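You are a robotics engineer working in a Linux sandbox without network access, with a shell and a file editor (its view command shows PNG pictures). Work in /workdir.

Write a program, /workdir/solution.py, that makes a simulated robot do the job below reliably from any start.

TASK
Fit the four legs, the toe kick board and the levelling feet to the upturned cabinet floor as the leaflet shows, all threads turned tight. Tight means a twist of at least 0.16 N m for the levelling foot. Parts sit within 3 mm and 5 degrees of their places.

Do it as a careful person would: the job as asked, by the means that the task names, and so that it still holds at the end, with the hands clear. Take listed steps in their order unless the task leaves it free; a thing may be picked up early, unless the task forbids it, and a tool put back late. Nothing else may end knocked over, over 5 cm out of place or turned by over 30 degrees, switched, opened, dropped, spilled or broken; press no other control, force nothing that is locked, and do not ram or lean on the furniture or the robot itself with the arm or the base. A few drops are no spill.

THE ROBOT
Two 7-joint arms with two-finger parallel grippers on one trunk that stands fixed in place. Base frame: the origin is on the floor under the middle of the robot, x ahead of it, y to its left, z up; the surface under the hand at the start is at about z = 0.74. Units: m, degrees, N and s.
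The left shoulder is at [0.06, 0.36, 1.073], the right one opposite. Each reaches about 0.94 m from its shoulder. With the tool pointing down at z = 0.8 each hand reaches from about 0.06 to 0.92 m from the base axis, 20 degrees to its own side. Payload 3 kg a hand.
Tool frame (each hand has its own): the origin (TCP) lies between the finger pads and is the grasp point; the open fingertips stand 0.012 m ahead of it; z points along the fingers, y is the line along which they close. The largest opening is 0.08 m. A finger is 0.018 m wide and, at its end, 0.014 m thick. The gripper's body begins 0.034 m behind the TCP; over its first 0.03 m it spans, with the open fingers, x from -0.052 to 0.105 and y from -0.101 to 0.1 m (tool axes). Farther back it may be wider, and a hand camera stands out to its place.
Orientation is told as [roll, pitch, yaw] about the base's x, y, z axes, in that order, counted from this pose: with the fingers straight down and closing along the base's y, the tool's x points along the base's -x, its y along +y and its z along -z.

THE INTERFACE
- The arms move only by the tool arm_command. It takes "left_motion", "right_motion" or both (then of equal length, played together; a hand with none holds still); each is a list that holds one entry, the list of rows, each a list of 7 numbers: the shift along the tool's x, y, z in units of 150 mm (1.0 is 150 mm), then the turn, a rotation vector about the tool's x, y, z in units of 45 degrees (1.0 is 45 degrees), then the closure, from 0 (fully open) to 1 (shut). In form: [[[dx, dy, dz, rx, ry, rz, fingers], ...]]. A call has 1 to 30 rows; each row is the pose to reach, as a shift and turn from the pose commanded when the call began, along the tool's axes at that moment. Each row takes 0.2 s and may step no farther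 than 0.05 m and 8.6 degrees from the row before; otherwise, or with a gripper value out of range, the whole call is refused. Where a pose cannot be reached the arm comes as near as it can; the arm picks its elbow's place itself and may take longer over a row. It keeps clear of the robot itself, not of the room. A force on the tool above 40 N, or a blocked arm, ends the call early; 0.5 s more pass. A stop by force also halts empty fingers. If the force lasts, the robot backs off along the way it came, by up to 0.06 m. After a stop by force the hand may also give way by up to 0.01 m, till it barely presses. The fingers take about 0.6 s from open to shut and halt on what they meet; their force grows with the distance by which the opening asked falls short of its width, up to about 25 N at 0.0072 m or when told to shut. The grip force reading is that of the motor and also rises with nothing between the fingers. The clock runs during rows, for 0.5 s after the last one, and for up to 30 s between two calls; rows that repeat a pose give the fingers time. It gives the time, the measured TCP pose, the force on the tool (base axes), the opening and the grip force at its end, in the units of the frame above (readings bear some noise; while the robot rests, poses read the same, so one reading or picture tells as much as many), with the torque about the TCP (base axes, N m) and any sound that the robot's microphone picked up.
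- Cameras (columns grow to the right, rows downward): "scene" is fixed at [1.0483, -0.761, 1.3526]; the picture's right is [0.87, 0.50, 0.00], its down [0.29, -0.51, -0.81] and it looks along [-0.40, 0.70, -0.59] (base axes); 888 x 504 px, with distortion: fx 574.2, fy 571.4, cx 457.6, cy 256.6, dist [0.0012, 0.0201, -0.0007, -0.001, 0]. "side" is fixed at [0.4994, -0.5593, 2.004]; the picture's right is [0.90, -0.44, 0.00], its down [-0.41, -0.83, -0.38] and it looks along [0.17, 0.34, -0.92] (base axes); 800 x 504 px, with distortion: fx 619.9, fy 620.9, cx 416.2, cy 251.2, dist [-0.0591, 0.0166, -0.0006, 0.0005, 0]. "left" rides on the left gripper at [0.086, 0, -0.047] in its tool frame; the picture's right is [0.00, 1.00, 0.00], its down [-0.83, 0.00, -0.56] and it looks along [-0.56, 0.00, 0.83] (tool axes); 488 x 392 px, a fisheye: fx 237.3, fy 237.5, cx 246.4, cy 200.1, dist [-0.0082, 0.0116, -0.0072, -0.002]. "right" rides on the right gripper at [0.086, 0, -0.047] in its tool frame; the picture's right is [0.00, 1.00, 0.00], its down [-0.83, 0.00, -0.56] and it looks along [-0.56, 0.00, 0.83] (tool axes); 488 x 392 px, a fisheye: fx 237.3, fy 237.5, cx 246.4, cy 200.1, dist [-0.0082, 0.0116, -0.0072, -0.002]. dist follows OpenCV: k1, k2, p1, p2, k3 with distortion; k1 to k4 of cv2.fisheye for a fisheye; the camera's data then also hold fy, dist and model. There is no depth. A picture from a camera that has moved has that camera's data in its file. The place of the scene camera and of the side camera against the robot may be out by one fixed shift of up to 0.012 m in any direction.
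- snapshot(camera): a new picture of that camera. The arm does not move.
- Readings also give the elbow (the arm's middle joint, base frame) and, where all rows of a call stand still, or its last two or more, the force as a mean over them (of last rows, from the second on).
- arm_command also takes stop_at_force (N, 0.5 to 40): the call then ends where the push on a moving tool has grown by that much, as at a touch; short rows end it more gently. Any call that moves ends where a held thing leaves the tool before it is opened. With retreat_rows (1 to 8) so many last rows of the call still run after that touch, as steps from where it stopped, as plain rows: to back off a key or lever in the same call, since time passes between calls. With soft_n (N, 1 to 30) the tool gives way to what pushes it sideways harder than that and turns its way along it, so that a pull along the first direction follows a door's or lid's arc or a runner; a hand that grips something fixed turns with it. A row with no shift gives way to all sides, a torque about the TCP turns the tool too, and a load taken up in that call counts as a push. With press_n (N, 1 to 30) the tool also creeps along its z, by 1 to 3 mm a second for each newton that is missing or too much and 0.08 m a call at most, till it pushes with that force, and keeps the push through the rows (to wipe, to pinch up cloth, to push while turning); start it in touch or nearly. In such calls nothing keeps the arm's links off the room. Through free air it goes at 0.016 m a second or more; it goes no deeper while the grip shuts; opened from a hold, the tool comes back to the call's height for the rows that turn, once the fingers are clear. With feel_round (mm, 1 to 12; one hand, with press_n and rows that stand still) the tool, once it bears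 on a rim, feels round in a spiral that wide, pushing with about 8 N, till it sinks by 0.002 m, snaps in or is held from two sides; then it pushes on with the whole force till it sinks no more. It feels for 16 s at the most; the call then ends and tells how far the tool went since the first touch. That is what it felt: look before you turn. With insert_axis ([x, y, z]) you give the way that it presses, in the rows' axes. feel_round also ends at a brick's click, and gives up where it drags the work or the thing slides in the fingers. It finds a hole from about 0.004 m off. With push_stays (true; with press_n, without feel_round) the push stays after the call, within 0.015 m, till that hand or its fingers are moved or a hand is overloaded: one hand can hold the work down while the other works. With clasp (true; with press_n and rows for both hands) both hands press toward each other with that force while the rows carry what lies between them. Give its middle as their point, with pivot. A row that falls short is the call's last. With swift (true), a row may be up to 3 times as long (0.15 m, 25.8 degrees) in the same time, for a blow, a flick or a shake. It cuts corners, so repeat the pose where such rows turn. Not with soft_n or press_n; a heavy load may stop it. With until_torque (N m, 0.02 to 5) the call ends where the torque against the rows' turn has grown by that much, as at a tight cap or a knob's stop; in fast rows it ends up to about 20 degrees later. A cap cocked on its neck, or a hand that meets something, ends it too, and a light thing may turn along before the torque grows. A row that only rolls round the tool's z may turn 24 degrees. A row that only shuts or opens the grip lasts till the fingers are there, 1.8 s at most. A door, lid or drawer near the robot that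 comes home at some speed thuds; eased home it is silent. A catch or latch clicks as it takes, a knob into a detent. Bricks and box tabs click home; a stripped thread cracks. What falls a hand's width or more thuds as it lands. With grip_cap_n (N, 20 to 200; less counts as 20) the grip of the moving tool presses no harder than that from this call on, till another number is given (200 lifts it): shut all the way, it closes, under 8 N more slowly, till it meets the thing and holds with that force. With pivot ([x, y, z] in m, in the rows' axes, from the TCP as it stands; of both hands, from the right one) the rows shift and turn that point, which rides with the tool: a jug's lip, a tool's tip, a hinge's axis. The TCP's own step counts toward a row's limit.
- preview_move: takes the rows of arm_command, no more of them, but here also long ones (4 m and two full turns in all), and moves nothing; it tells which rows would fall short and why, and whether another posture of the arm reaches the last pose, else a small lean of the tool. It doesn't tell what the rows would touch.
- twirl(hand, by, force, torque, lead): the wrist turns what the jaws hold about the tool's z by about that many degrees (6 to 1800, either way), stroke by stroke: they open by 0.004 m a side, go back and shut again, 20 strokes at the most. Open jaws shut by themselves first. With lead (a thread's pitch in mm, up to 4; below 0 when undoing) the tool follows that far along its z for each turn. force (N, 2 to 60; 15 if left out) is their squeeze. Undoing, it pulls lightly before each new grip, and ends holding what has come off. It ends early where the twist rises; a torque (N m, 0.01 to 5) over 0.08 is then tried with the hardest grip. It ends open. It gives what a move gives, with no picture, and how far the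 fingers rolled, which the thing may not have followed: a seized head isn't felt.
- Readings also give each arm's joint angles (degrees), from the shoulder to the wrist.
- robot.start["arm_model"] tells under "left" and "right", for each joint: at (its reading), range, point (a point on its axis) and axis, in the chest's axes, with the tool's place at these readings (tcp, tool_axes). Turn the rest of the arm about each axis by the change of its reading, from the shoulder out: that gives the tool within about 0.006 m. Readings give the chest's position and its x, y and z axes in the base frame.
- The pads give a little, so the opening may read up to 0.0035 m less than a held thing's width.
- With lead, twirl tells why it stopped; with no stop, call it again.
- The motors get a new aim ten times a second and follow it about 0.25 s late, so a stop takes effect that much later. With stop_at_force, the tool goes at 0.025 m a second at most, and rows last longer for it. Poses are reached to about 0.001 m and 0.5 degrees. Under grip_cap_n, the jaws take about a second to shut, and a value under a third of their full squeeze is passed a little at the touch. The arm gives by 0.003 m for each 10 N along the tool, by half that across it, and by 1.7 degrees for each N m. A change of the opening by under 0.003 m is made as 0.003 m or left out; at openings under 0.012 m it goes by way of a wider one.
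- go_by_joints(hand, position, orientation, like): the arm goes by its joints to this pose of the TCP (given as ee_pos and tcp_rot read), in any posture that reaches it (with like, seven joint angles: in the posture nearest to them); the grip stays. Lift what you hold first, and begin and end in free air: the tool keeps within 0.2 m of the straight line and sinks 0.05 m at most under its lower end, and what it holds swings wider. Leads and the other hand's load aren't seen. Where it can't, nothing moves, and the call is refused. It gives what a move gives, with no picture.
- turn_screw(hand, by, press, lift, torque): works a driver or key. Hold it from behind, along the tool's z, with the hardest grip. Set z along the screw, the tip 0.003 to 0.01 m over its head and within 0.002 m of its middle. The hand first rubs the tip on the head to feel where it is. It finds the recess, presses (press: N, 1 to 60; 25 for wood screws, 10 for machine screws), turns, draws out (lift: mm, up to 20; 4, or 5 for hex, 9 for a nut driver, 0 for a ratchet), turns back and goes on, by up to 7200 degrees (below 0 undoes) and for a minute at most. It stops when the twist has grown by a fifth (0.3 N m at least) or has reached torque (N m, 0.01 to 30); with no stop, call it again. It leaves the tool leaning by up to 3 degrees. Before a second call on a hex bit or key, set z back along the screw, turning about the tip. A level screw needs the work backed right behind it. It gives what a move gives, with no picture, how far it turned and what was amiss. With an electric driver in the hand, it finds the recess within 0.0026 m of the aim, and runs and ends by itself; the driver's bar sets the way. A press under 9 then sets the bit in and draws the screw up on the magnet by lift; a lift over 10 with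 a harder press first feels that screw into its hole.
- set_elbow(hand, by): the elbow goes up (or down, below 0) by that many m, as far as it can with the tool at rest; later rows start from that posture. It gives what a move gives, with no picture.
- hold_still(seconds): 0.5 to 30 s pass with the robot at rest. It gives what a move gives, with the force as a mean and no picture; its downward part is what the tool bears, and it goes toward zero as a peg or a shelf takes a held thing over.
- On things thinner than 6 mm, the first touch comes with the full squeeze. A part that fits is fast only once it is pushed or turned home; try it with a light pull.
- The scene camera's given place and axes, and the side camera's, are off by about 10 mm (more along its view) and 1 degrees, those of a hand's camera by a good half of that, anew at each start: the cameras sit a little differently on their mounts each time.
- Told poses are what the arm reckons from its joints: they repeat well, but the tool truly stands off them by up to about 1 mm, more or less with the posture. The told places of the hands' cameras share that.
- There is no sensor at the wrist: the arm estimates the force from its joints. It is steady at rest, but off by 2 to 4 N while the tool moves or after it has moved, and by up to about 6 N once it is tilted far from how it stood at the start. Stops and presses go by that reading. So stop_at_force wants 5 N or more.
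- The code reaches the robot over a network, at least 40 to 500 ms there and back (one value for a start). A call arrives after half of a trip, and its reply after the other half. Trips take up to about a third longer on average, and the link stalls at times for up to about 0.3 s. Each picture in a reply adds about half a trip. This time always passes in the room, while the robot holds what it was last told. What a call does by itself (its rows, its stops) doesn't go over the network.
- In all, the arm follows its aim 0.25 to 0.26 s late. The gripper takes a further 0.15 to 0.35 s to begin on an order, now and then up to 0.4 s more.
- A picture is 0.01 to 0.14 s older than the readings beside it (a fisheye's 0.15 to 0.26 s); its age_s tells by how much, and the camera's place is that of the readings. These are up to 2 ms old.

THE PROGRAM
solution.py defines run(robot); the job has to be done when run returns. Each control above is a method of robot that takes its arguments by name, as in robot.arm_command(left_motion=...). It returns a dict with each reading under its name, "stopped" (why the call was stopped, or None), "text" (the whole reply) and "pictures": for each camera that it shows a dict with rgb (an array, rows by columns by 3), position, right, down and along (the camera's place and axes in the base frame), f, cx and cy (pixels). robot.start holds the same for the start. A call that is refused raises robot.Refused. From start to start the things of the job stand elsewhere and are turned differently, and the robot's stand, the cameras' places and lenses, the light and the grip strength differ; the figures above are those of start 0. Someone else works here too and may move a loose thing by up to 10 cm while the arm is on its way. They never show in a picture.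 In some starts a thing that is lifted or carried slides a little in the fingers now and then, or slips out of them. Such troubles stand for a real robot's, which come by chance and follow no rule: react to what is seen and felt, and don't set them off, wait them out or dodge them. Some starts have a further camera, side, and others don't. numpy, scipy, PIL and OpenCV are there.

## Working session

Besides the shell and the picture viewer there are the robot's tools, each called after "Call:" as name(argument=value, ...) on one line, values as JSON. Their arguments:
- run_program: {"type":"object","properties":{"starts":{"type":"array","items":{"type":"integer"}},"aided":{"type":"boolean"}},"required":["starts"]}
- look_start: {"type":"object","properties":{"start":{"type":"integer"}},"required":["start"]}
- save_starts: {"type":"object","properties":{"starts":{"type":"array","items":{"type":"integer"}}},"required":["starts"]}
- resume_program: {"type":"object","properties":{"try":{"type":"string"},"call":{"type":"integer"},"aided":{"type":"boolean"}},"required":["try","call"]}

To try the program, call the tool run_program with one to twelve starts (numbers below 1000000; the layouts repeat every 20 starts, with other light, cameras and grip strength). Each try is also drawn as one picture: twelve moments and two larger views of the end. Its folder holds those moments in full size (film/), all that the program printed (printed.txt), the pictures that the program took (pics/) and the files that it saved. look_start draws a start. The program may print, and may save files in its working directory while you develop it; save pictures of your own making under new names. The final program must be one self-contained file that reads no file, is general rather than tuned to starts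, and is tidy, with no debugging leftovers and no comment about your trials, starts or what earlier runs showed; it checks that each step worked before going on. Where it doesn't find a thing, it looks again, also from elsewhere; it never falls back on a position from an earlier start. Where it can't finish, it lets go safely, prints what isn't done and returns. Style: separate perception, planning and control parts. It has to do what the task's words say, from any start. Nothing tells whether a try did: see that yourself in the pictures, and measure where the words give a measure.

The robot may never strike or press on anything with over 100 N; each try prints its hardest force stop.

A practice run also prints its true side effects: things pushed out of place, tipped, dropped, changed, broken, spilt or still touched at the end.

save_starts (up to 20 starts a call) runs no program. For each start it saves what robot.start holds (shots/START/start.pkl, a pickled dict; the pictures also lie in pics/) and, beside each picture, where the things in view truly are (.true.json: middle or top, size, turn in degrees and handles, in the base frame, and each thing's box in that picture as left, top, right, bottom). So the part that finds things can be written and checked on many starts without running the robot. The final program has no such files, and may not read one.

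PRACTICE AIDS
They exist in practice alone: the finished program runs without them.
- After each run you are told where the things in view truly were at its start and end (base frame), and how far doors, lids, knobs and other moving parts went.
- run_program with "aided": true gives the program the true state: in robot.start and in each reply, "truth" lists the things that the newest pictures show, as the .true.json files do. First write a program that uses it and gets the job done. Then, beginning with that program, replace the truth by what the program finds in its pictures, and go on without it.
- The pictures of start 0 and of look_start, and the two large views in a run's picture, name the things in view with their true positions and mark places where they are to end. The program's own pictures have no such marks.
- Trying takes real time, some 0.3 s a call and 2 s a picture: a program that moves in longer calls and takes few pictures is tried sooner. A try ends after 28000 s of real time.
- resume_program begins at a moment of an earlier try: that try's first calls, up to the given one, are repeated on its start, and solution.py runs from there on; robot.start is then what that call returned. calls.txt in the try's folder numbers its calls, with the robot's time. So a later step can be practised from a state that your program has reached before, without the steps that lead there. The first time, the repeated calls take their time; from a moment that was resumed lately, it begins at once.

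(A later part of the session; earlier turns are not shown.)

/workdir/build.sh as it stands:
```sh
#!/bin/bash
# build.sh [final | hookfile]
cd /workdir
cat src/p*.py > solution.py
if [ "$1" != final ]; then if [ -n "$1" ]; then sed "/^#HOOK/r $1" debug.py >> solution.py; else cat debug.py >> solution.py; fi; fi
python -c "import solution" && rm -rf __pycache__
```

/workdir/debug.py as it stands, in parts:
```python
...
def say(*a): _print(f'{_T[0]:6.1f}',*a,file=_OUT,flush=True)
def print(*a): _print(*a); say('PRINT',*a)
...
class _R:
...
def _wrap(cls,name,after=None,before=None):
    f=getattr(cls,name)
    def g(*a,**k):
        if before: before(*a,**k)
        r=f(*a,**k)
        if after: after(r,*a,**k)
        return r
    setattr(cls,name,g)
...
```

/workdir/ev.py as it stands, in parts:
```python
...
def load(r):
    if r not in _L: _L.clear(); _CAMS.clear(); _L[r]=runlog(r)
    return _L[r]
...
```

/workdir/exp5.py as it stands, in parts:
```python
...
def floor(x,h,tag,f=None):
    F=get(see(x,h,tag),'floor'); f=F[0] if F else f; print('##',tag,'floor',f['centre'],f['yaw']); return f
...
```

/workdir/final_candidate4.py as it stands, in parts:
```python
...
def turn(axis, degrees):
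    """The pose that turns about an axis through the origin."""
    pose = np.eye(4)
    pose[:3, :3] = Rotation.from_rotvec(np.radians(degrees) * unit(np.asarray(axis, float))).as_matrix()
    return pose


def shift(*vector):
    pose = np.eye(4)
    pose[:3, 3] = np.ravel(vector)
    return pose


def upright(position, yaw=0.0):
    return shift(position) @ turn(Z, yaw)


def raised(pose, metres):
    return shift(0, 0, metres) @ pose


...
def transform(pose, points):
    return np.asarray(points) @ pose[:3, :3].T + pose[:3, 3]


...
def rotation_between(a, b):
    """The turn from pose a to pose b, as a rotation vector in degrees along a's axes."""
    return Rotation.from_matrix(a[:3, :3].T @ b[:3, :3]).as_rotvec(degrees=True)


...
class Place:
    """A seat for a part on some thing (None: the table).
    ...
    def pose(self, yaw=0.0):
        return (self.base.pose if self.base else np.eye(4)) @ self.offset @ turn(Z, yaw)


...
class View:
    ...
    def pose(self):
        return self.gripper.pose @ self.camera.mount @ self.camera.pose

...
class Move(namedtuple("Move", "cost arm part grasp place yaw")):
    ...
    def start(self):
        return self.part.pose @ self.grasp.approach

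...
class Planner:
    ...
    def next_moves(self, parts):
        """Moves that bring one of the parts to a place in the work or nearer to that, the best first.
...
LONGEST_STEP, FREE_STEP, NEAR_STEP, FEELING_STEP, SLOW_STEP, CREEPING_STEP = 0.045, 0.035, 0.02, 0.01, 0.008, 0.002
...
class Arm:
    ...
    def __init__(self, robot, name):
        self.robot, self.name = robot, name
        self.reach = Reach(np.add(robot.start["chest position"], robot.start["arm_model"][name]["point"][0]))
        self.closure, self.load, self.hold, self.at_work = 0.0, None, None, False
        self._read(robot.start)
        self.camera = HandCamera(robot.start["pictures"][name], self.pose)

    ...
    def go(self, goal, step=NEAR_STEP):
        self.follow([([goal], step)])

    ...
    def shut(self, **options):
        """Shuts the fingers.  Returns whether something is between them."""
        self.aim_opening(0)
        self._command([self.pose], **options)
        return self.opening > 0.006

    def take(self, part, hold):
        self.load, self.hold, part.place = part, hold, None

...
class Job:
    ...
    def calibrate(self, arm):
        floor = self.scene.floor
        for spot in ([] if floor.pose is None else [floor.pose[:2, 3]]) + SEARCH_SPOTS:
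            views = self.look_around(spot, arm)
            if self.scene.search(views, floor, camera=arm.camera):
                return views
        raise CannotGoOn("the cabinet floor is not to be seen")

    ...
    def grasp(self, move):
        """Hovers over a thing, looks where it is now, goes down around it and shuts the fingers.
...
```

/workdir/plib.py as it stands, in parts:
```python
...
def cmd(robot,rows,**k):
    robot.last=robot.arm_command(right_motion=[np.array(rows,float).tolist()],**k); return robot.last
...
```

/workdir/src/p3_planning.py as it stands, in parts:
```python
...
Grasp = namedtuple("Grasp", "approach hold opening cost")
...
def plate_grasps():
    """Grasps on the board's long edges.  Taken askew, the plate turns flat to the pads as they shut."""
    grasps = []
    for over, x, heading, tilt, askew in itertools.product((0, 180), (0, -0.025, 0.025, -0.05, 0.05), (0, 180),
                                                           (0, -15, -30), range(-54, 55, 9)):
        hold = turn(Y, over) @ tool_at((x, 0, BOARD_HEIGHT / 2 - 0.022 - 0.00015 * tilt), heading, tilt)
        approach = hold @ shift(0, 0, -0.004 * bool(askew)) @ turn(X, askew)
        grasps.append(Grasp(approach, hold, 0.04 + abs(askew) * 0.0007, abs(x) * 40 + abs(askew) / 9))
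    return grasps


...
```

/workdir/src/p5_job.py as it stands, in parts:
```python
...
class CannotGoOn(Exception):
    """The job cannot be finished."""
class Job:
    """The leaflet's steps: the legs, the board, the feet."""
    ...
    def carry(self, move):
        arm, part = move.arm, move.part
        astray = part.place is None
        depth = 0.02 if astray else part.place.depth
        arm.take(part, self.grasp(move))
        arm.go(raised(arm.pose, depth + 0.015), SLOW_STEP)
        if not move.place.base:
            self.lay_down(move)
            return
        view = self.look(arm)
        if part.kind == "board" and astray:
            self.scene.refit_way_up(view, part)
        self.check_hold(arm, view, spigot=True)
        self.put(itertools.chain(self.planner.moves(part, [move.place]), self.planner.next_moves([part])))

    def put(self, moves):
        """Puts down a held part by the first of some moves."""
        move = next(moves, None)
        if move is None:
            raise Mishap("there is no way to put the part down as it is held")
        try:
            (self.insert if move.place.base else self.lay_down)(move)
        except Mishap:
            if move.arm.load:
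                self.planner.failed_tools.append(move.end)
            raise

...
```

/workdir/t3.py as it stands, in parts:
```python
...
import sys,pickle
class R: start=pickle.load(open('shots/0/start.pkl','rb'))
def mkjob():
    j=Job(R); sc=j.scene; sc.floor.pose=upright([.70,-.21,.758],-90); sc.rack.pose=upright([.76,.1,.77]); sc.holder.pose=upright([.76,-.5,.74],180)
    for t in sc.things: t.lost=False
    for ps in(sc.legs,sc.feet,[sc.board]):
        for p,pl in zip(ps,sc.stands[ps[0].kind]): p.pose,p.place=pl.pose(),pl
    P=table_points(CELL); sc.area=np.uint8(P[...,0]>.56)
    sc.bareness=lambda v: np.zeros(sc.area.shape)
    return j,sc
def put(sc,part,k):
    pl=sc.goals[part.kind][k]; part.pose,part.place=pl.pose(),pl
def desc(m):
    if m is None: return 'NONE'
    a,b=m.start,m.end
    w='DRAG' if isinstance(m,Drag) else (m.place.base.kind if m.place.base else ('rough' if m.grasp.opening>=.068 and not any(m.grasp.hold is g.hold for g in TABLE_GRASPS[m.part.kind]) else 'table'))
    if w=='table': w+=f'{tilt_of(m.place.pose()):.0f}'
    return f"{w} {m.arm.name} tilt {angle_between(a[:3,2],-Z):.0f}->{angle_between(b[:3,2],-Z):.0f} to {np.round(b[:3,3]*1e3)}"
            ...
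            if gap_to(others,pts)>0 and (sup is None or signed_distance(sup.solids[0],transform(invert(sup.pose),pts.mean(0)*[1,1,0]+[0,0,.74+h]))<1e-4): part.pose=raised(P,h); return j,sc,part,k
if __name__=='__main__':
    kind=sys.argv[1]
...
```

Call:
run_program(starts=[151,152,153,154,155,156,157,158,159,160])

```text
start 151: the program ran to its end; ended at 932 s after 481 calls; force stops 0; side effects: none; picture: runs/061_start151/film.png
truly, at the start (base frame, m): cabinet floor middle [0.771, -0.168, 0.76], turned -76.0 degrees; cabinet leg middle [0.655, 0.135, 0.798], turned -90.0 degrees; cabinet leg middle [0.725, 0.135, 0.798], turned -90.0 degrees; cabinet leg middle [0.795, 0.135, 0.798], turned -90.0 degrees; cabinet leg middle [0.865, 0.135, 0.798], turned -90.0 degrees; toe kick board middle [0.76, -0.473, 0.794], turned 180.0 degrees; levelling foot middle [0.655, 0.065, 0.765], turned -90.0 degrees; levelling foot middle [0.725, 0.065, 0.765], turned -90.0 degrees; levelling foot middle [0.795, 0.065, 0.765], turned -90.0 degrees; levelling foot middle [0.865, 0.065, 0.765], turned -90.0 degrees
truly, at the end (base frame, m): cabinet floor middle [0.699, -0.208, 0.76], turned -90.0 degrees; cabinet leg middle [0.624, -0.313, 0.808], turned -92.0 degrees; cabinet leg middle [0.774, -0.313, 0.808], turned -92.0 degrees; cabinet leg middle [0.625, -0.103, 0.808], turned -92.0 degrees; cabinet leg middle [0.775, -0.103, 0.808], turned -92.0 degrees; toe kick board middle [0.787, -0.208, 0.804], turned -90.0 degrees; levelling foot middle [0.624, -0.313, 0.848], turned -92.0 degrees; levelling foot middle [0.774, -0.313, 0.848], turned -122.0 degrees; levelling foot middle [0.625, -0.103, 0.848], turned -123.0 degrees; levelling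 foot middle [0.775, -0.103, 0.848], turned -92.0 degrees

start 152: the program ran to its end; ended at 1029 s after 434 calls; force stops 0; side effects: none; picture: runs/061_start152/film.png
truly, at the start (base frame, m): cabinet floor middle [0.774, -0.17, 0.76], turned -91.0 degrees; cabinet leg middle [0.655, 0.135, 0.798], turned -90.0 degrees; cabinet leg middle [0.725, 0.135, 0.798], turned -90.0 degrees; cabinet leg middle [0.795, 0.135, 0.798], turned -90.0 degrees; cabinet leg middle [0.865, 0.135, 0.798], turned -90.0 degrees; toe kick board middle [0.76, -0.472, 0.794], turned -180.0 degrees; levelling foot middle [0.655, 0.065, 0.765], turned -90.0 degrees; levelling foot middle [0.725, 0.065, 0.765], turned -90.0 degrees; levelling foot middle [0.795, 0.065, 0.765], turned -90.0 degrees; levelling foot middle [0.865, 0.065, 0.765], turned -90.0 degrees
truly, at the end (base frame, m): cabinet floor middle [0.701, -0.212, 0.76], turned -91.0 degrees; cabinet leg middle [0.624, -0.315, 0.808], turned -93.0 degrees; cabinet leg middle [0.774, -0.318, 0.808], turned -93.0 degrees; cabinet leg middle [0.628, -0.105, 0.808], turned -93.0 degrees; cabinet leg middle [0.778, -0.108, 0.808], turned -93.0 degrees; toe kick board middle [0.788, -0.214, 0.804], turned -91.0 degrees; levelling foot middle [0.774, -0.318, 0.848], turned -123.0 degrees; levelling foot middle [0.624, -0.315, 0.848], turned -123.0 degrees; levelling foot middle [0.628, -0.105, 0.848], turned -154.0 degrees; levelling foot middle [0.778, -0.108, 0.848], turned -93.0 degrees

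start 153: the program ran to its end; ended at 1095 s after 484 calls; force stops 0; side effects: none; picture: runs/061_start153/film.png
truly, at the start (base frame, m): cabinet floor middle [0.74, -0.196, 0.76], turned -93.0 degrees; cabinet leg middle [0.655, 0.135, 0.798], turned -90.0 degrees; cabinet leg middle [0.725, 0.135, 0.798], turned -90.0 degrees; cabinet leg middle [0.795, 0.135, 0.798], turned -90.0 degrees; cabinet leg middle [0.865, 0.135, 0.798], turned -90.0 degrees; toe kick board middle [0.76, -0.473, 0.794], turned 180.0 degrees; levelling foot middle [0.655, 0.065, 0.765], turned -90.0 degrees; levelling foot middle [0.725, 0.065, 0.765], turned -90.0 degrees; levelling foot middle [0.795, 0.065, 0.765], turned -90.0 degrees; levelling foot middle [0.865, 0.065, 0.765], turned -90.0 degrees
truly, at the end (base frame, m): cabinet floor middle [0.694, -0.213, 0.76], turned -92.0 degrees; cabinet leg middle [0.766, -0.321, 0.808], turned -92.0 degrees; cabinet leg middle [0.616, -0.316, 0.808], turned -94.0 degrees; cabinet leg middle [0.623, -0.106, 0.808], turned -94.0 degrees; cabinet leg middle [0.773, -0.111, 0.808], turned -94.0 degrees; toe kick board middle [0.782, -0.216, 0.804], turned -92.0 degrees; levelling foot middle [0.616, -0.316, 0.848], turned -114.0 degrees; levelling foot middle [0.766, -0.321, 0.848], turned -122.0 degrees; levelling foot middle [0.623, -0.106, 0.848], turned -124.0 degrees; levelling foot middle [0.773, -0.111, 0.848], turned -124.0 degrees
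Trying again: the floor is not where it was
Trying again: the foot left the fingers

start 154: the program ran to its end; ended at 850 s after 436 calls; force stops 0; side effects: none; picture: runs/061_start154/film.png
truly, at the start (base frame, m): cabinet floor middle [0.742, -0.221, 0.76], turned -72.0 degrees; cabinet leg middle [0.655, 0.135, 0.798], turned -90.0 degrees; cabinet leg middle [0.725, 0.135, 0.798], turned -90.0 degrees; cabinet leg middle [0.795, 0.135, 0.798], turned -90.0 degrees; cabinet leg middle [0.865, 0.135, 0.798], turned -90.0 degrees; toe kick board middle [0.76, -0.473, 0.794], turned 180.0 degrees; levelling foot middle [0.655, 0.065, 0.765], turned -90.0 degrees; levelling foot middle [0.725, 0.065, 0.765], turned -90.0 degrees; levelling foot middle [0.795, 0.065, 0.765], turned -90.0 degrees; levelling foot middle [0.865, 0.065, 0.765], turned -90.0 degrees
truly, at the end (base frame, m): cabinet floor middle [0.7, -0.216, 0.76], turned -89.0 degrees; cabinet leg middle [0.626, -0.322, 0.808], turned -92.0 degrees; cabinet leg middle [0.776, -0.32, 0.808], turned -91.0 degrees; cabinet leg middle [0.624, -0.112, 0.808], turned -91.0 degrees; cabinet leg middle [0.774, -0.11, 0.808], turned -91.0 degrees; toe kick board middle [0.787, -0.215, 0.804], turned -89.0 degrees; levelling foot middle [0.776, -0.32, 0.848], turned -121.0 degrees; levelling foot middle [0.626, -0.322, 0.848], turned -121.0 degrees; levelling foot middle [0.624, -0.112, 0.848], turned -122.0 degrees; levelling foot middle [0.774, -0.11, 0.848], turned -92.0 degrees

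start 155: the program ran to its end; ended at 884 s after 486 calls; force stops 0; side effects: none; picture: runs/061_start155/film.png
truly, at the start (base frame, m): cabinet floor middle [0.767, -0.201, 0.76], turned -114.0 degrees; cabinet leg middle [0.655, 0.135, 0.798], turned -90.0 degrees; cabinet leg middle [0.725, 0.135, 0.798], turned -90.0 degrees; cabinet leg middle [0.795, 0.135, 0.798], turned -90.0 degrees; cabinet leg middle [0.865, 0.135, 0.798], turned -90.0 degrees; toe kick board middle [0.76, -0.473, 0.794], turned 180.0 degrees; levelling foot middle [0.655, 0.065, 0.765], turned -90.0 degrees; levelling foot middle [0.725, 0.065, 0.765], turned -90.0 degrees; levelling foot middle [0.795, 0.065, 0.765], turned -90.0 degrees; levelling foot middle [0.865, 0.065, 0.765], turned -90.0 degrees
truly, at the end (base frame, m): cabinet floor middle [0.702, -0.219, 0.76], turned -93.0 degrees; cabinet leg middle [0.773, -0.328, 0.808], turned -95.0 degrees; cabinet leg middle [0.623, -0.321, 0.808], turned -95.0 degrees; cabinet leg middle [0.632, -0.111, 0.808], turned -95.0 degrees; cabinet leg middle [0.782, -0.118, 0.808], turned -95.0 degrees; toe kick board middle [0.79, -0.223, 0.804], turned -93.0 degrees; levelling foot middle [0.623, -0.321, 0.848], turned -100.0 degrees; levelling foot middle [0.773, -0.328, 0.848], turned -90.0 degrees; levelling foot middle [0.632, -0.111, 0.848], turned -154.0 degrees; levelling foot middle [0.782, -0.118, 0.848], turned -95.0 degrees
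Trying again: the foot left the fingers

start 156: the program ran to its end; ended at 1324 s after 573 calls; force stops 0; side effects: none; picture: runs/061_start156/film.png
truly, at the start (base frame, m): cabinet floor middle [0.767, -0.167, 0.76], turned -85.0 degrees; cabinet leg middle [0.655, 0.135, 0.798], turned -90.0 degrees; cabinet leg middle [0.725, 0.135, 0.798], turned -90.0 degrees; cabinet leg middle [0.795, 0.135, 0.798], turned -90.0 degrees; cabinet leg middle [0.865, 0.135, 0.798], turned -90.0 degrees; toe kick board middle [0.76, -0.473, 0.794], turned 180.0 degrees; levelling foot middle [0.655, 0.065, 0.765], turned -90.0 degrees; levelling foot middle [0.725, 0.065, 0.765], turned -90.0 degrees; levelling foot middle [0.795, 0.065, 0.765], turned -90.0 degrees; levelling foot middle [0.865, 0.065, 0.765], turned -90.0 degrees
truly, at the end (base frame, m): cabinet floor middle [0.698, -0.205, 0.76], turned -90.0 degrees; cabinet leg middle [0.622, -0.31, 0.808], turned -92.0 degrees; cabinet leg middle [0.772, -0.31, 0.808], turned -92.0 degrees; cabinet leg middle [0.623, -0.1, 0.808], turned -92.0 degrees; cabinet leg middle [0.773, -0.101, 0.808], turned -92.0 degrees; toe kick board middle [0.785, -0.206, 0.804], turned -90.0 degrees; levelling foot middle [0.622, -0.31, 0.848], turned -120.0 degrees; levelling foot middle [0.772, -0.31, 0.848], turned -120.0 degrees; levelling foot middle [0.623, -0.1, 0.848], turned -92.0 degrees; levelling foot middle [0.773, -0.101, 0.848], turned -92.0 degrees
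Trying again: the foot left the fingers
Trying again: the foot left the fingers

start 157: the program ran to its end; ended at 3465 s after 1559 calls; force stops 0; side effects: none; picture: runs/061_start157/film.png
truly, at the start (base frame, m): cabinet floor middle [0.749, -0.182, 0.76], turned -82.0 degrees; cabinet leg middle [0.655, 0.135, 0.798], turned -90.0 degrees; cabinet leg middle [0.725, 0.135, 0.798], turned -90.0 degrees; cabinet leg middle [0.795, 0.135, 0.798], turned -90.0 degrees; cabinet leg middle [0.865, 0.135, 0.798], turned -90.0 degrees; toe kick board middle [0.76, -0.473, 0.794], turned 180.0 degrees; levelling foot middle [0.655, 0.065, 0.765], turned -90.0 degrees; levelling foot middle [0.725, 0.065, 0.765], turned -90.0 degrees; levelling foot middle [0.795, 0.065, 0.765], turned -90.0 degrees; levelling foot middle [0.865, 0.065, 0.765], turned -90.0 degrees
truly, at the end (base frame, m): cabinet floor middle [0.703, -0.201, 0.76], turned -89.0 degrees; cabinet leg middle [0.781, -0.304, 0.808], turned -89.0 degrees; cabinet leg middle [0.63, -0.308, 0.808], turned -91.0 degrees; cabinet leg middle [0.626, -0.098, 0.808], turned -91.0 degrees; cabinet leg middle [0.776, -0.095, 0.808], turned -91.0 degrees; toe kick board middle [0.791, -0.199, 0.804], turned -89.0 degrees; levelling foot middle [0.63, -0.308, 0.848], turned -120.0 degrees; levelling foot middle [0.781, -0.304, 0.848], turned -118.0 degrees; levelling foot middle [0.626, -0.098, 0.848], turned -121.0 degrees; levelling foot middle [0.776, -0.095, 0.848], turned -121.0 degrees
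Trying again: the board left the fingers
Trying again: the board left the fingers
Trying again: the board left the fingers
Trying again: the board left the fingers
Trying again: the board left the fingers
Trying again: the board left the fingers
Trying again: the board left the fingers
Trying again: the board left the fingers
Trying again: the board left the fingers
Trying again: the board left the fingers
Trying again: the board left the fingers
Trying again: the board left the fingers
Trying again: the board left the fingers
Trying again: the board left the fingers
Trying again: the board left the fingers
Trying again: the board left the fingers
Trying again: the board left the fingers
Trying again: the board left the fingers
Trying again: the board left the fingers
Trying again: the board left the fingers
Trying again: the board left the fingers
Trying again: the board left the fingers
Trying again: the board left the fingers
Trying again: the board left the fingers
Trying again: the board left the fingers
Trying again: the board left the fingers
Trying again: the board left the fingers
Trying again: the board left the fingers
Trying again: the board left the fingers
Trying again: the board left the fingers
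Trying again: the board left the fingers
Trying again: the board left the fingers
Trying again: the board left the fingers
Trying again: the board left the fingers
Trying again: the board left the fingers
Trying again: the board left the fingers
Trying again: the board left the fingers
Trying again: the fingers did not get round the board
Trying again: the board is not where it was
Trying again: the board left the fingers
Trying again: the board left the fingers

start 158: the program ran to its end; ended at 854 s after 452 calls; force stops 0; side effects: none; picture: runs/061_start158/film.png
truly, at the start (base frame, m): cabinet floor middle [0.776, -0.198, 0.76], turned -108.0 degrees; cabinet leg middle [0.655, 0.135, 0.798], turned -90.0 degrees; cabinet leg middle [0.725, 0.135, 0.798], turned -90.0 degrees; cabinet leg middle [0.795, 0.135, 0.798], turned -90.0 degrees; cabinet leg middle [0.865, 0.135, 0.798], turned -90.0 degrees; toe kick board middle [0.76, -0.473, 0.794], turned 180.0 degrees; levelling foot middle [0.655, 0.065, 0.765], turned -90.0 degrees; levelling foot middle [0.725, 0.065, 0.765], turned -90.0 degrees; levelling foot middle [0.795, 0.065, 0.765], turned -90.0 degrees; levelling foot middle [0.865, 0.065, 0.765], turned -90.0 degrees
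truly, at the end (base frame, m): cabinet floor middle [0.706, -0.218, 0.76], turned -94.0 degrees; cabinet leg middle [0.624, -0.318, 0.808], turned -96.0 degrees; cabinet leg middle [0.774, -0.328, 0.808], turned -96.0 degrees; cabinet leg middle [0.638, -0.108, 0.808], turned -96.0 degrees; cabinet leg middle [0.788, -0.118, 0.808], turned -96.0 degrees; toe kick board middle [0.794, -0.224, 0.804], turned -94.0 degrees; levelling foot middle [0.624, -0.318, 0.848], turned -126.0 degrees; levelling foot middle [0.774, -0.328, 0.848], turned -126.0 degrees; levelling foot middle [0.638, -0.108, 0.848], turned -126.0 degrees; levelling foot middle [0.788, -0.118, 0.848], turned -97.0 degrees

start 159: the program ran to its end; ended at 817 s after 437 calls; force stops 0; side effects: none; picture: runs/061_start159/film.png
truly, at the start (base frame, m): cabinet floor middle [0.763, -0.176, 0.76], turned -67.0 degrees; cabinet leg middle [0.655, 0.135, 0.798], turned -90.0 degrees; cabinet leg middle [0.725, 0.135, 0.798], turned -90.0 degrees; cabinet leg middle [0.795, 0.135, 0.798], turned -90.0 degrees; cabinet leg middle [0.865, 0.135, 0.798], turned -90.0 degrees; toe kick board middle [0.76, -0.473, 0.794], turned 180.0 degrees; levelling foot middle [0.655, 0.065, 0.765], turned -90.0 degrees; levelling foot middle [0.725, 0.065, 0.765], turned -90.0 degrees; levelling foot middle [0.795, 0.065, 0.765], turned -90.0 degrees; levelling foot middle [0.865, 0.065, 0.765], turned -90.0 degrees
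truly, at the end (base frame, m): cabinet floor middle [0.699, -0.211, 0.76], turned -89.0 degrees; cabinet leg middle [0.625, -0.317, 0.808], turned -92.0 degrees; cabinet leg middle [0.776, -0.315, 0.808], turned -90.0 degrees; cabinet leg middle [0.624, -0.107, 0.808], turned -92.0 degrees; cabinet leg middle [0.774, -0.106, 0.808], turned -92.0 degrees; toe kick board middle [0.787, -0.21, 0.804], turned -89.0 degrees; levelling foot middle [0.776, -0.315, 0.848], turned -120.0 degrees; levelling foot middle [0.625, -0.317, 0.848], turned -88.0 degrees; levelling foot middle [0.624, -0.107, 0.848], turned -122.0 degrees; levelling foot middle [0.774, -0.106, 0.848], turned -122.0 degrees

start 160: the program ran to its end; ended at 821 s after 437 calls; force stops 0; side effects: none; picture: runs/061_start160/film.png
truly, at the start (base frame, m): cabinet floor middle [0.773, -0.178, 0.76], turned -95.0 degrees; cabinet leg middle [0.655, 0.135, 0.798], turned -90.0 degrees; cabinet leg middle [0.725, 0.135, 0.798], turned -90.0 degrees; cabinet leg middle [0.795, 0.135, 0.798], turned -90.0 degrees; cabinet leg middle [0.865, 0.135, 0.798], turned -90.0 degrees; toe kick board middle [0.76, -0.473, 0.794], turned 180.0 degrees; levelling foot middle [0.655, 0.065, 0.765], turned -90.0 degrees; levelling foot middle [0.725, 0.065, 0.765], turned -90.0 degrees; levelling foot middle [0.795, 0.065, 0.765], turned -90.0 degrees; levelling foot middle [0.865, 0.065, 0.765], turned -90.0 degrees
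truly, at the end (base frame, m): cabinet floor middle [0.699, -0.206, 0.76], turned -91.0 degrees; cabinet leg middle [0.622, -0.309, 0.808], turned -93.0 degrees; cabinet leg middle [0.772, -0.313, 0.808], turned -93.0 degrees; cabinet leg middle [0.627, -0.099, 0.808], turned -93.0 degrees; cabinet leg middle [0.777, -0.103, 0.808], turned -93.0 degrees; toe kick board middle [0.787, -0.208, 0.804], turned -91.0 degrees; levelling foot middle [0.622, -0.309, 0.848], turned -124.0 degrees; levelling foot middle [0.772, -0.313, 0.848], turned -122.0 degrees; levelling foot middle [0.627, -0.099, 0.848], turned -153.0 degrees; levelling foot middle [0.777, -0.103, 0.848], turned -93.0 degrees
```

```bash
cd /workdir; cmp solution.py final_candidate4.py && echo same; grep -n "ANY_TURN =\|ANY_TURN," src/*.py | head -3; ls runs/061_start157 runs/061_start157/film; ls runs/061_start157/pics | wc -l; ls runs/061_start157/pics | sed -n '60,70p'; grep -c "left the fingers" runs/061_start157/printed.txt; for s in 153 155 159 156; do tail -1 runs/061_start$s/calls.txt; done
```

```text
same
src/p2_perception.py:500:QUARTER_TURNS, ANY_TURN = range(0, 360, 90), range(0, 360, 30)
src/p2_perception.py:514:            "foot": [Place(self.rack, shift(x, y, 0), ANY_TURN, STUD_LENGTH) for x, y in RACK_HOLES if y < 0],
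src/p2_perception.py:519:            "foot": [Place(leg, shift(0, 0, LEG_HEIGHT + THREAD_LENGTH), ANY_TURN, STUD_LENGTH - THREAD_LENGTH)
runs/061_start157:
calls.txt
film
film.png
pics
printed.txt
solution.py

runs/061_start157/film:
00_0s.png
01_85s.png
02_192s.png
03_305s.png
04_478s.png
05_914s.png
06_1132s.png
07_1552s.png
08_1914s.png
09_2357s.png
10_3223s.png
11_3465s.png
778
091_right.png
097_right.json
097_right.png
1001_right.json
1001_right.png
1015_right.json
1015_right.png
1017_right.json
1017_right.png
1019_right.json
1019_right.png
39
484 1094.4 s arm_command
486 884.3 s arm_command
437 817.2 s arm_command
573 1324.0 s arm_command
```

View /workdir/runs/061_start157/film.png

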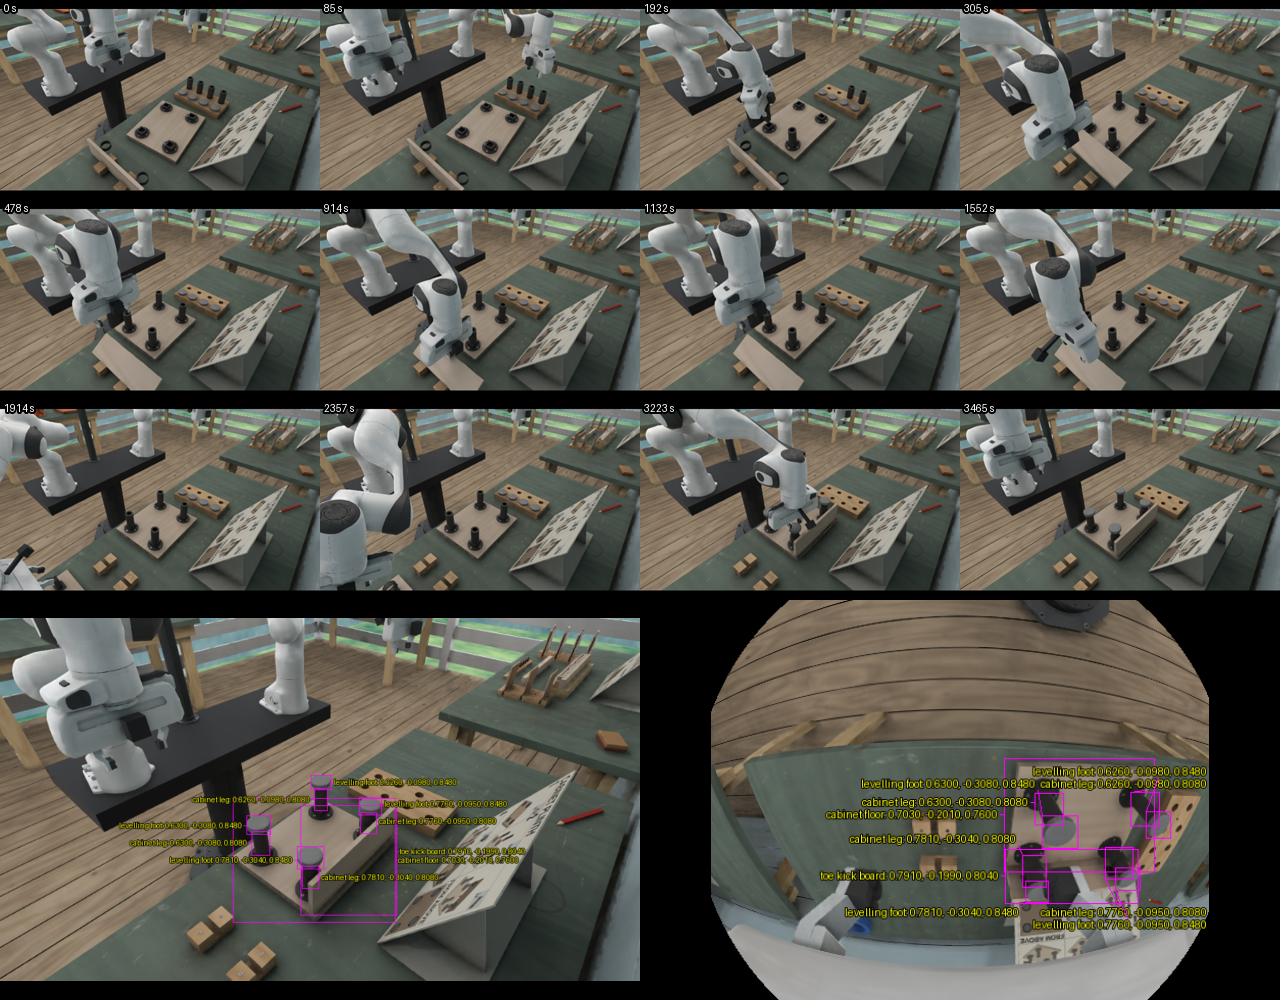

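```bash
cd /workdir && python - <<'EOF'
import json,os,numpy as np
R='runs/061_start157/'
calls=[l.split() for l in open(R+'calls.txt')]
out=[]
for c in calls:
    if not c[0].isdigit(): continue
    n=int(c[0])
    if 140<=n<=275: out.append(f"{n}{ {'arm_command':'a','snapshot':'S','preview_move':'P'}.get(c[3],c[3])}@{float(c[1]):.0f}")
print(' '.join(out))
print(open(R+'pics/1001_right.json').read()[:600])
P=[int(c[0]) for c in calls if c[0].isdigit() and c[3]=='preview_move']; print(P)
EOF
```

```text
140S@282 141a@285 142S@285 143a@289 144S@289 145P@290 146a@295 147S@295 148a@296 149a@300 150a@301 151a@303 152S@303 153a@305 154a@306 155a@308 156a@313 157S@313 158a@317 159S@317 160a@319 161S@319 162a@324 163S@324 164P@329 165a@333 166S@333 167a@335 168a@339 169a@342 170a@344 171a@346 172a@347 173a@349 174a@353 175S@354 176a@358 177S@358 178a@360 179S@360 180a@365 181S@365 182P@370 183a@374 184S@374 185a@375 186a@379 187a@382 188a@384 189a@386 190a@387 191a@389 192a@393 193S@393 194a@397 195S@397 196a@400 197S@400 198a@404 199S@404 200P@409 201a@413 202S@414 203a@415 204a@419 205a@422 206a@424 207a@426 208a@427 209a@429 210a@434 211S@434 212a@438 213S@438 214a@440 215S@440 216a@445 217S@445 218P@450 219a@454 220S@454 221a@456 222a@459 223a@463 224a@464 225a@466 226a@467 227a@469 228a@474 229S@474 230a@478 231S@478 232a@480 233S@480 234a@485 235S@485 236P@490 237a@494 238S@494 239a@496 240a@499 241a@502 242a@504 243a@506 244a@507 245a@509 246a@514 247S@514 248a@518 249S@518 250a@520 251S@521 252a@525 253S@525 254P@530 255a@534 256S@535 257a@536 258a@540 259a@543 260a@545 261a@547 262a@548 263a@550 264a@554 265S@554 266a@558 267S@558 268a@561 269S@561 270a@566 271S@566 272P@571 273a@575 274S@575 275a@576
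{"position": [0.5595, -0.8357, 0.8899], "right": [-0.0518, 0.9987, -0.0024], "down": [0.8244, 0.0441, 0.5643], "along": [0.5637, 0.0273, -0.8256], "f": 237.3, "cx": 246.4, "cy": 200.1, "fy": 237.5, "dist": [-0.0082, 0.0116, -0.0072, -0.002], "model": "fisheye", "age_s": 0.231}
[38, 48, 71, 93, 114, 145, 164, 182, 200, 218, 236, 254, 272, 290, 308, 326, 344, 362, 380, 398, 416, 434, 452, 470, 488, 506, 524, 542, 560, 578, 596, 614, 632, 650, 668, 686, 704, 722, 741, 760, 779, 808, 830, 844, 864, 886, 903, 925, 936, 958, 971, 972, 973, 974, 975, 995, 996, 997, 998, 999, 1000, 1022, 1044, 1067, 1068, 1069, 1092, 1114, 1115, 1116, 1138, 1160, 1183, 1205, 1225, 1245, 1288, 1309, 1331, 1352]
```

```bash
cd /workdir; cat plib.py > solution.py && cat >> solution.py <<'EOF'
def b(robot,tag):
    r=robot.last; T=robot.snapshot(camera=H).get('truth',[])
    print(tag,r['right_ee_pos'],r['right_tcp_rot'],'F',r['right_ft_force'],'w',r['right_gripper_width'],r['right_grasp_force'],[(t['centre'],t['yaw'],t['tilt']) for t in T if 'board' in t['name']],(r.get('stopped') or '')[:60])
def run(robot):
    robot.last=robot.start; b(robot,'at')
    cmd(robot,[[0,0,0,0,0,0,1]]); b(robot,'shut')
    for i in range(6):
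        p,R=pose(robot.last); d=R.T@[0,0,.004]/.15
        cmd(robot,[[*d,0,0,0,1]]); b(robot,'up')
EOF
```

```text
(no output)
```

Call:
resume_program(try="061_start157", call=205, aided=true)

```text
start 157: the program ran to its end; ended at 433 s after 15 calls; force stops 0; side effects: cl kick is still touched; picture: runs/062_start157/film.png
truly, at the start (base frame, m): cabinet floor middle [0.749, -0.182, 0.76], turned -82.0 degrees; cabinet leg middle [0.655, 0.135, 0.798], turned -90.0 degrees; cabinet leg middle [0.725, 0.135, 0.798], turned -90.0 degrees; cabinet leg middle [0.795, 0.135, 0.798], turned -90.0 degrees; cabinet leg middle [0.865, 0.135, 0.798], turned -90.0 degrees; toe kick board middle [0.76, -0.473, 0.794], turned 180.0 degrees; levelling foot middle [0.655, 0.065, 0.765], turned -90.0 degrees; levelling foot middle [0.725, 0.065, 0.765], turned -90.0 degrees; levelling foot middle [0.795, 0.065, 0.765], turned -90.0 degrees; levelling foot middle [0.865, 0.065, 0.765], turned -90.0 degrees
truly, at the end (base frame, m): cabinet floor middle [0.698, -0.209, 0.76], turned -90.0 degrees; cabinet leg middle [0.773, -0.314, 0.808], turned -88.0 degrees; cabinet leg middle [0.623, -0.315, 0.808], turned -89.0 degrees; cabinet leg middle [0.622, -0.104, 0.808], turned -90.0 degrees; cabinet leg middle [0.772, -0.104, 0.808], turned -90.0 degrees; toe kick board middle [0.774, -0.452, 0.78], turned 180.0 degrees; levelling foot middle [0.655, 0.065, 0.765], turned -90.0 degrees; levelling foot middle [0.725, 0.065, 0.765], turned -90.0 degrees; levelling foot middle [0.795, 0.065, 0.765], turned -90.0 degrees; levelling foot middle [0.865, 0.065, 0.765], turned -90.0 degrees; leaflet middle [1.055, -0.1, 0.873], turned -90.0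 degrees
at [0.7746, -0.4428, 0.8113] [-4.9, 0.1, 0.1] F [-1.5, 0.5, 0.2] w 0.0799 0.0 [([0.774, -0.453, 0.772], 180.0, 59)] 
shut [0.7755, -0.4449, 0.8178] [-6.1, -0.1, 0.2] F [-3.0, -1.9, 8.9] w 0.0349 21.5 [([0.775, -0.453, 0.774], 180.0, 56)] 
up [0.7757, -0.4453, 0.8196] [-5.8, 0.0, 0.1] F [-1.5, -3.2, 5.8] w 0.0338 19.4 [([0.775, -0.452, 0.775], 180.0, 54)] 
up [0.7751, -0.446, 0.8227] [-5.7, 0.0, 0.3] F [-0.7, -5.0, 4.3] w 0.0313 19.2 [([0.774, -0.452, 0.777], 180.0, 52)] 
up [0.7752, -0.4434, 0.8272] [-5.7, -0.1, 0.1] F [-1.7, -0.1, 6.8] w 0.0266 21.6 [([0.774, -0.452, 0.777], 180.0, 51)] 
up [0.7756, -0.4414, 0.8318] [-5.4, -0.1, 0.2] F [-0.8, 0.6, 5.1] w 0.0223 21.4 [([0.775, -0.452, 0.778], 180.0, 51)] 
up [0.7757, -0.4429, 0.8349] [-5.6, -0.1, 0.2] F [-0.9, -0.3, 4.0] w 0.0212 18.8 [([0.774, -0.452, 0.78], 180.0, 48)] 
up [0.7759, -0.4409, 0.8391] [-5.1, -0.3, 0.3] F [-2.1, 3.9, 3.8] w 0.0173 15.3 [([0.774, -0.452, 0.78], 180.0, 48)]
```

```bash
cd /workdir; cat > t36.py <<'EOF'
from t3 import *
def scene(tilt=59,c=(.774,-.453,.772)):
    j,sc=mkjob(); sc.floor.pose=upright([.698,-.209,.758],-90)
    for i in range(4): put(sc,sc.legs[i],i)
    b=sc.board; b.place=None
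    P=upright((0,0,0),180)@turn(X,tilt); b.pose=shift(np.array(c)-transform(P,(0,-.028,0)))@P
    return j,sc,b
def ask(m): return np.linalg.norm(rotation_between(m.grasp.approach,m.grasp.hold)) if not isinstance(m,Drag) else 0
if __name__=='__main__':
    j,sc,b=scene(); print(b.pose[:3,3],transform(b.pose,(0,0,.046)))
    for k in range(int(sys.argv[1]) if len(sys.argv)>1 else 8):
        t=time.time(); m=next(j.planner.next_moves([b]),None)
        if m is None: print('none'); break
        print(desc(m),'askew %.0f'%ask(m),'at',np.round(m.start[:3,3]*1e3),'cost %.1f'%getattr(m,'cost',0),'%.0fs'%(time.time()-t),flush=True); j.planner.failed_tools.append(m.start)
EOF
python t36.py 10; cat t16.py | head -40
```

```text
[ 0.77 -0.47  0.8 ] [ 0.77 -0.43  0.82]
floor right tilt 5->0 to [ 813. -209.  828.] askew 54 at [ 774. -443.  810.] cost 6.2 0s
floor right tilt 25->15 to [ 813. -184.  830.] askew 36 at [ 800. -442.  812.] cost 6.5 0s
floor right tilt 5->0 to [ 813. -184.  828.] askew 54 at [ 799. -443.  810.] cost 7.2 0s
floor right tilt 5->0 to [ 813. -234.  828.] askew 54 at [ 749. -443.  810.] cost 7.2 0s
floor right tilt 14->0 to [ 813. -159.  828.] askew 45 at [ 824. -443.  810.] cost 7.5 0s
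floor right tilt 5->0 to [ 813. -259.  828.] askew 54 at [ 724. -443.  810.] cost 8.2 0s
holder right tilt 5->0 to [ 760. -500.  818.] askew 54 at [ 774. -443.  810.] cost 7.7 0s
floor right tilt 23->30 to [ 813. -209.  832.] askew 45 at [ 776. -440.  812.] cost 8.3 0s
holder right tilt 25->15 to [ 785. -500.  820.] askew 36 at [ 748. -442.  812.] cost 8.5 0s
floor right tilt 17->30 to [ 813. -234.  832.] askew 54 at [ 751. -440.  812.] cost 9.1 0s
from t3 import *
def flat(seed,tip):
    rng=np.random.default_rng(seed); j,sc=mkjob()
    for i in range(4): put(sc,sc.legs[i],i)
    part=sc.board; part.place=None; others=sc.known(part)
    while True:
        xy=rng.uniform((.62,-.66),(.9,-.25))
        P=on_table('board',shift(*xy,0)@turn(Z,rng.choice([rng.uniform(0,360),rng.normal(0,15),rng.normal(180,15)]))@turn(X,tip))
        for h in (0,.018,.032):
            Q=raised(P,h+.0005); pts=transform(Q,SURFACES['board'])
            sup={0:None,.018:sc.floor,.032:sc.holder}[h]
            if gap_to(others,pts)>0 and (sup is None or min(signed_distance(so,transform(invert(sup.pose),pts.mean(0)*[1,1,0]+[0,0,.74+h])) for so in sup.solids)<(.04 if h>.02 else 1e-4)): part.pose=raised(P,h); return j,sc,part

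def chain(j,sc,part,n=6):
    out=[]
    for _ in range(n):
        t0=time.time(); strays=[k for k,ps in sc.stages.items() if any(p.place is None for p in ps)]
        kind=strays[0] if strays else part.kind
        m=next(j.planner.next_moves(sc.loose(kind)),None)
        if m is None: return out+['NONE']
        out.append(('CLEAR '+m.part.kind+' ' if m.part is not part else '')+desc(m)+f' {time.time()-t0:.0f}s')
        p=m.part
        if isinstance(m,Drag):
            j.planner.failed_tools.append(m.start); p.pose=shift(m.end[:3,3]-m.start[:3,3])@p.pose
        elif m.place.base: p.pose,p.place=m.place.pose(m.yaw),m.place
        else:
            P=m.place.pose(m.yaw); p.place=None; t=tilt_of(m.place.pose()); 
            for a,h,b in RESTS[p.kind]:
                if abs(t-abs(a))<.01 and abs(a)!=abs(b): P=on_table(p.kind,m.place.pose()@turn(X,b-a)@turn(Z,m.yaw))
            p.pose=P
        if part.place is not None: return out
    return out+['LONG']
if __name__=='__main__':
  for seed in range(int(sys.argv[2]),int(sys.argv[3])):
    j,sc,part=flat(seed,int(sys.argv[1]))
    print(seed,np.round(part.pose[:3,3]*1e3),round(yaw_of(part.pose)),' | '.join(chain(j,sc,part)).replace(' right','').replace('. ',' '),flush=True)
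```

```bash
cd /workdir && cp -r src src_bak8 && python - <<'EOF'
p='src/p3_planning.py'; s=open(p).read()
old='''    """Grasps on the board's long edges.  Taken askew, the plate turns flat to the pads as they shut."""'''
new='''    """Grasps on the board's long edges.

    Taken askew, the plate turns flat to the pads as they shut; far askew, friction may keep it from that.
    """'''
assert old in s; s=s.replace(old,new)
old='''        grasps.append(Grasp(approach, hold, 0.04 + abs(askew) * 0.0007, abs(x) * 40 + abs(askew) / 9))
'''
new='''        cost = abs(x) * 40 + abs(askew) / 9 + max(abs(askew) - 36, 0) / 3
        grasps.append(Grasp(approach, hold, 0.04 + abs(askew) * 0.0007, cost))
'''
assert old in s; s=s.replace(old,new); open(p,'w').write(s)
p='src/p5_job.py'; s=open(p).read()
old='''        arm.take(part, self.grasp(move))
        arm.go(raised(arm.pose, depth + 0.015), SLOW_STEP)
'''
new='''        arm.take(part, self.grasp(move))
        self.lift(arm, depth + 0.015)
'''
assert old in s; s=s.replace(old,new)
old='''    def put(self, moves):
'''
new='''    def lift(self, arm, height):
        """Lifts a part.  A grasp that does not bear it is distrusted from then on."""
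        tool = arm.pose
        try:
            arm.go(raised(tool, height), SLOW_STEP)
        except Mishap:
            self.planner.failed_tools.append(tool)
            raise

    def put(self, moves):
'''
s=s.replace(old,new); open(p,'w').write(s)
import pickle
st=pickle.load(open('shots/0/start.pkl','rb'))
pts={h:[list(map(float,st['arm_model'][h]['point'][0]))] for h in('left','right')}
open('h_res.py','w').write(f'''_init=_R.__init__
def _i(s,r):
    _init(s,r); st=dict(r.hold_still(seconds=.5))
    st['pictures']={{h:r.snapshot(camera=h)['pictures'][h] for h in('left','right')}}
    st['arm_model']=r.start.get('arm_model') or {{h:dict(point=p) for h,p in {pts}.items()}}
    st.setdefault('chest position',[0,0,1.073]); s.start=st
_R.__init__=_i
def _stop(j,f): raise CannotGoOn('test over')
_m=Job.move_one_of
def _mm(j,parts):
    if parts[0].kind=='foot' and all(p.place for p in parts): raise CannotGoOn('test over')
    _m(j,parts)
Job.move_one_of=_mm
_wrap(Arm,'shut',lambda r,a,**k:say('  MOVE shut w %.4f'%a.opening))
''')
EOF
python t36.py 4; ./build.sh h_res.py && echo ok
```

```text
[ 0.77 -0.47  0.8 ] [ 0.77 -0.43  0.82]
floor right tilt 25->15 to [ 813. -184.  830.] askew 36 at [ 800. -442.  812.] cost 6.5 0s
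holder right tilt 25->15 to [ 785. -500.  820.] askew 36 at [ 748. -442.  812.] cost 8.5 0s
floor right tilt 34->15 to [ 813. -259.  830.] askew 27 at [ 723. -442.  812.] cost 9.3 0s
floor right tilt 38->30 to [ 813. -209.  832.] askew 27 at [ 772. -440.  812.] cost 9.5 0s
ok
```

Call:
resume_program(try="061_start157", call=198, aided=true)

```text
start 157: the program ran to its end; ended at 718 s after 113 calls; force stops 0; side effects: none; picture: runs/063_start157/film.png
truly, at the start (base frame, m): cabinet floor middle [0.749, -0.182, 0.76], turned -82.0 degrees; cabinet leg middle [0.655, 0.135, 0.798], turned -90.0 degrees; cabinet leg middle [0.725, 0.135, 0.798], turned -90.0 degrees; cabinet leg middle [0.795, 0.135, 0.798], turned -90.0 degrees; cabinet leg middle [0.865, 0.135, 0.798], turned -90.0 degrees; toe kick board middle [0.76, -0.473, 0.794], turned 180.0 degrees; levelling foot middle [0.655, 0.065, 0.765], turned -90.0 degrees; levelling foot middle [0.725, 0.065, 0.765], turned -90.0 degrees; levelling foot middle [0.795, 0.065, 0.765], turned -90.0 degrees; levelling foot middle [0.865, 0.065, 0.765], turned -90.0 degrees
truly, at the end (base frame, m): cabinet floor middle [0.698, -0.209, 0.76], turned -90.0 degrees; cabinet leg middle [0.773, -0.314, 0.808], turned -88.0 degrees; cabinet leg middle [0.623, -0.315, 0.808], turned -89.0 degrees; cabinet leg middle [0.622, -0.104, 0.808], turned -90.0 degrees; cabinet leg middle [0.772, -0.104, 0.808], turned -90.0 degrees; toe kick board middle [0.774, -0.453, 0.772], turned 180.0 degrees; levelling foot middle [0.655, 0.065, 0.765], turned -90.0 degrees; levelling foot middle [0.725, 0.065, 0.765], turned -90.0 degrees; levelling foot middle [0.795, 0.065, 0.765], turned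 -90.0 degrees; levelling foot middle [0.865, 0.065, 0.765], turned -90.0 degrees
Not done, since a rack is not to be found: 4 x leg, 1 x board, 4 x foot
```

```bash
cd /workdir && cat >> h_res.py <<'EOF'
def _sv(j):
    sc=j.scene; sc.floor.pose=upright([.70,-.21,.758],-90); sc.rack.pose=upright([.76,.1,.77]); sc.holder.pose=upright([.76,-.5,.74])
    sc.rack.lost=sc.holder.lost=sc.floor.lost=False
    for p,pl in [*zip(sc.legs,sc.goals['leg']),*zip(sc.feet,sc.stands['foot'])]: p.pose,p.place,p.lost=pl.pose(),pl,False
    j.calibrate(j.arms[0]); sc.board.pose=upright([.77,-.47,.8]); j.working_place=Place(None,upright(sc.floor.pose[:3,3],-90))
Job.survey=_sv
EOF
./build.sh h_res.py && echo ok
```

```text
ok
```

Call:
resume_program(try="061_start157", call=198, aided=true)

```text
start 157: the program ran to its end; ended at 801 s after 169 calls; force stops 0; side effects: none; picture: runs/064_start157/film.png
truly, at the start (base frame, m): cabinet floor middle [0.749, -0.182, 0.76], turned -82.0 degrees; cabinet leg middle [0.655, 0.135, 0.798], turned -90.0 degrees; cabinet leg middle [0.725, 0.135, 0.798], turned -90.0 degrees; cabinet leg middle [0.795, 0.135, 0.798], turned -90.0 degrees; cabinet leg middle [0.865, 0.135, 0.798], turned -90.0 degrees; toe kick board middle [0.76, -0.473, 0.794], turned 180.0 degrees; levelling foot middle [0.655, 0.065, 0.765], turned -90.0 degrees; levelling foot middle [0.725, 0.065, 0.765], turned -90.0 degrees; levelling foot middle [0.795, 0.065, 0.765], turned -90.0 degrees; levelling foot middle [0.865, 0.065, 0.765], turned -90.0 degrees
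truly, at the end (base frame, m): cabinet floor middle [0.698, -0.209, 0.76], turned -90.0 degrees; cabinet leg middle [0.774, -0.313, 0.808], turned -90.0 degrees; cabinet leg middle [0.623, -0.315, 0.808], turned -89.0 degrees; cabinet leg middle [0.622, -0.104, 0.808], turned -90.0 degrees; cabinet leg middle [0.772, -0.103, 0.808], turned -90.0 degrees; toe kick board middle [0.785, -0.208, 0.804], turned -90.0 degrees; levelling foot middle [0.655, 0.065, 0.765], turned -90.0 degrees; levelling foot middle [0.725, 0.065, 0.765], turned -90.0 degrees; levelling foot middle [0.795, 0.065, 0.765], turned -90.0 degrees; levelling foot middle [0.865, 0.065, 0.765], turned -90.0 degrees
Trying again: the board is not where it was
Not done, since test over: 4 x foot
```

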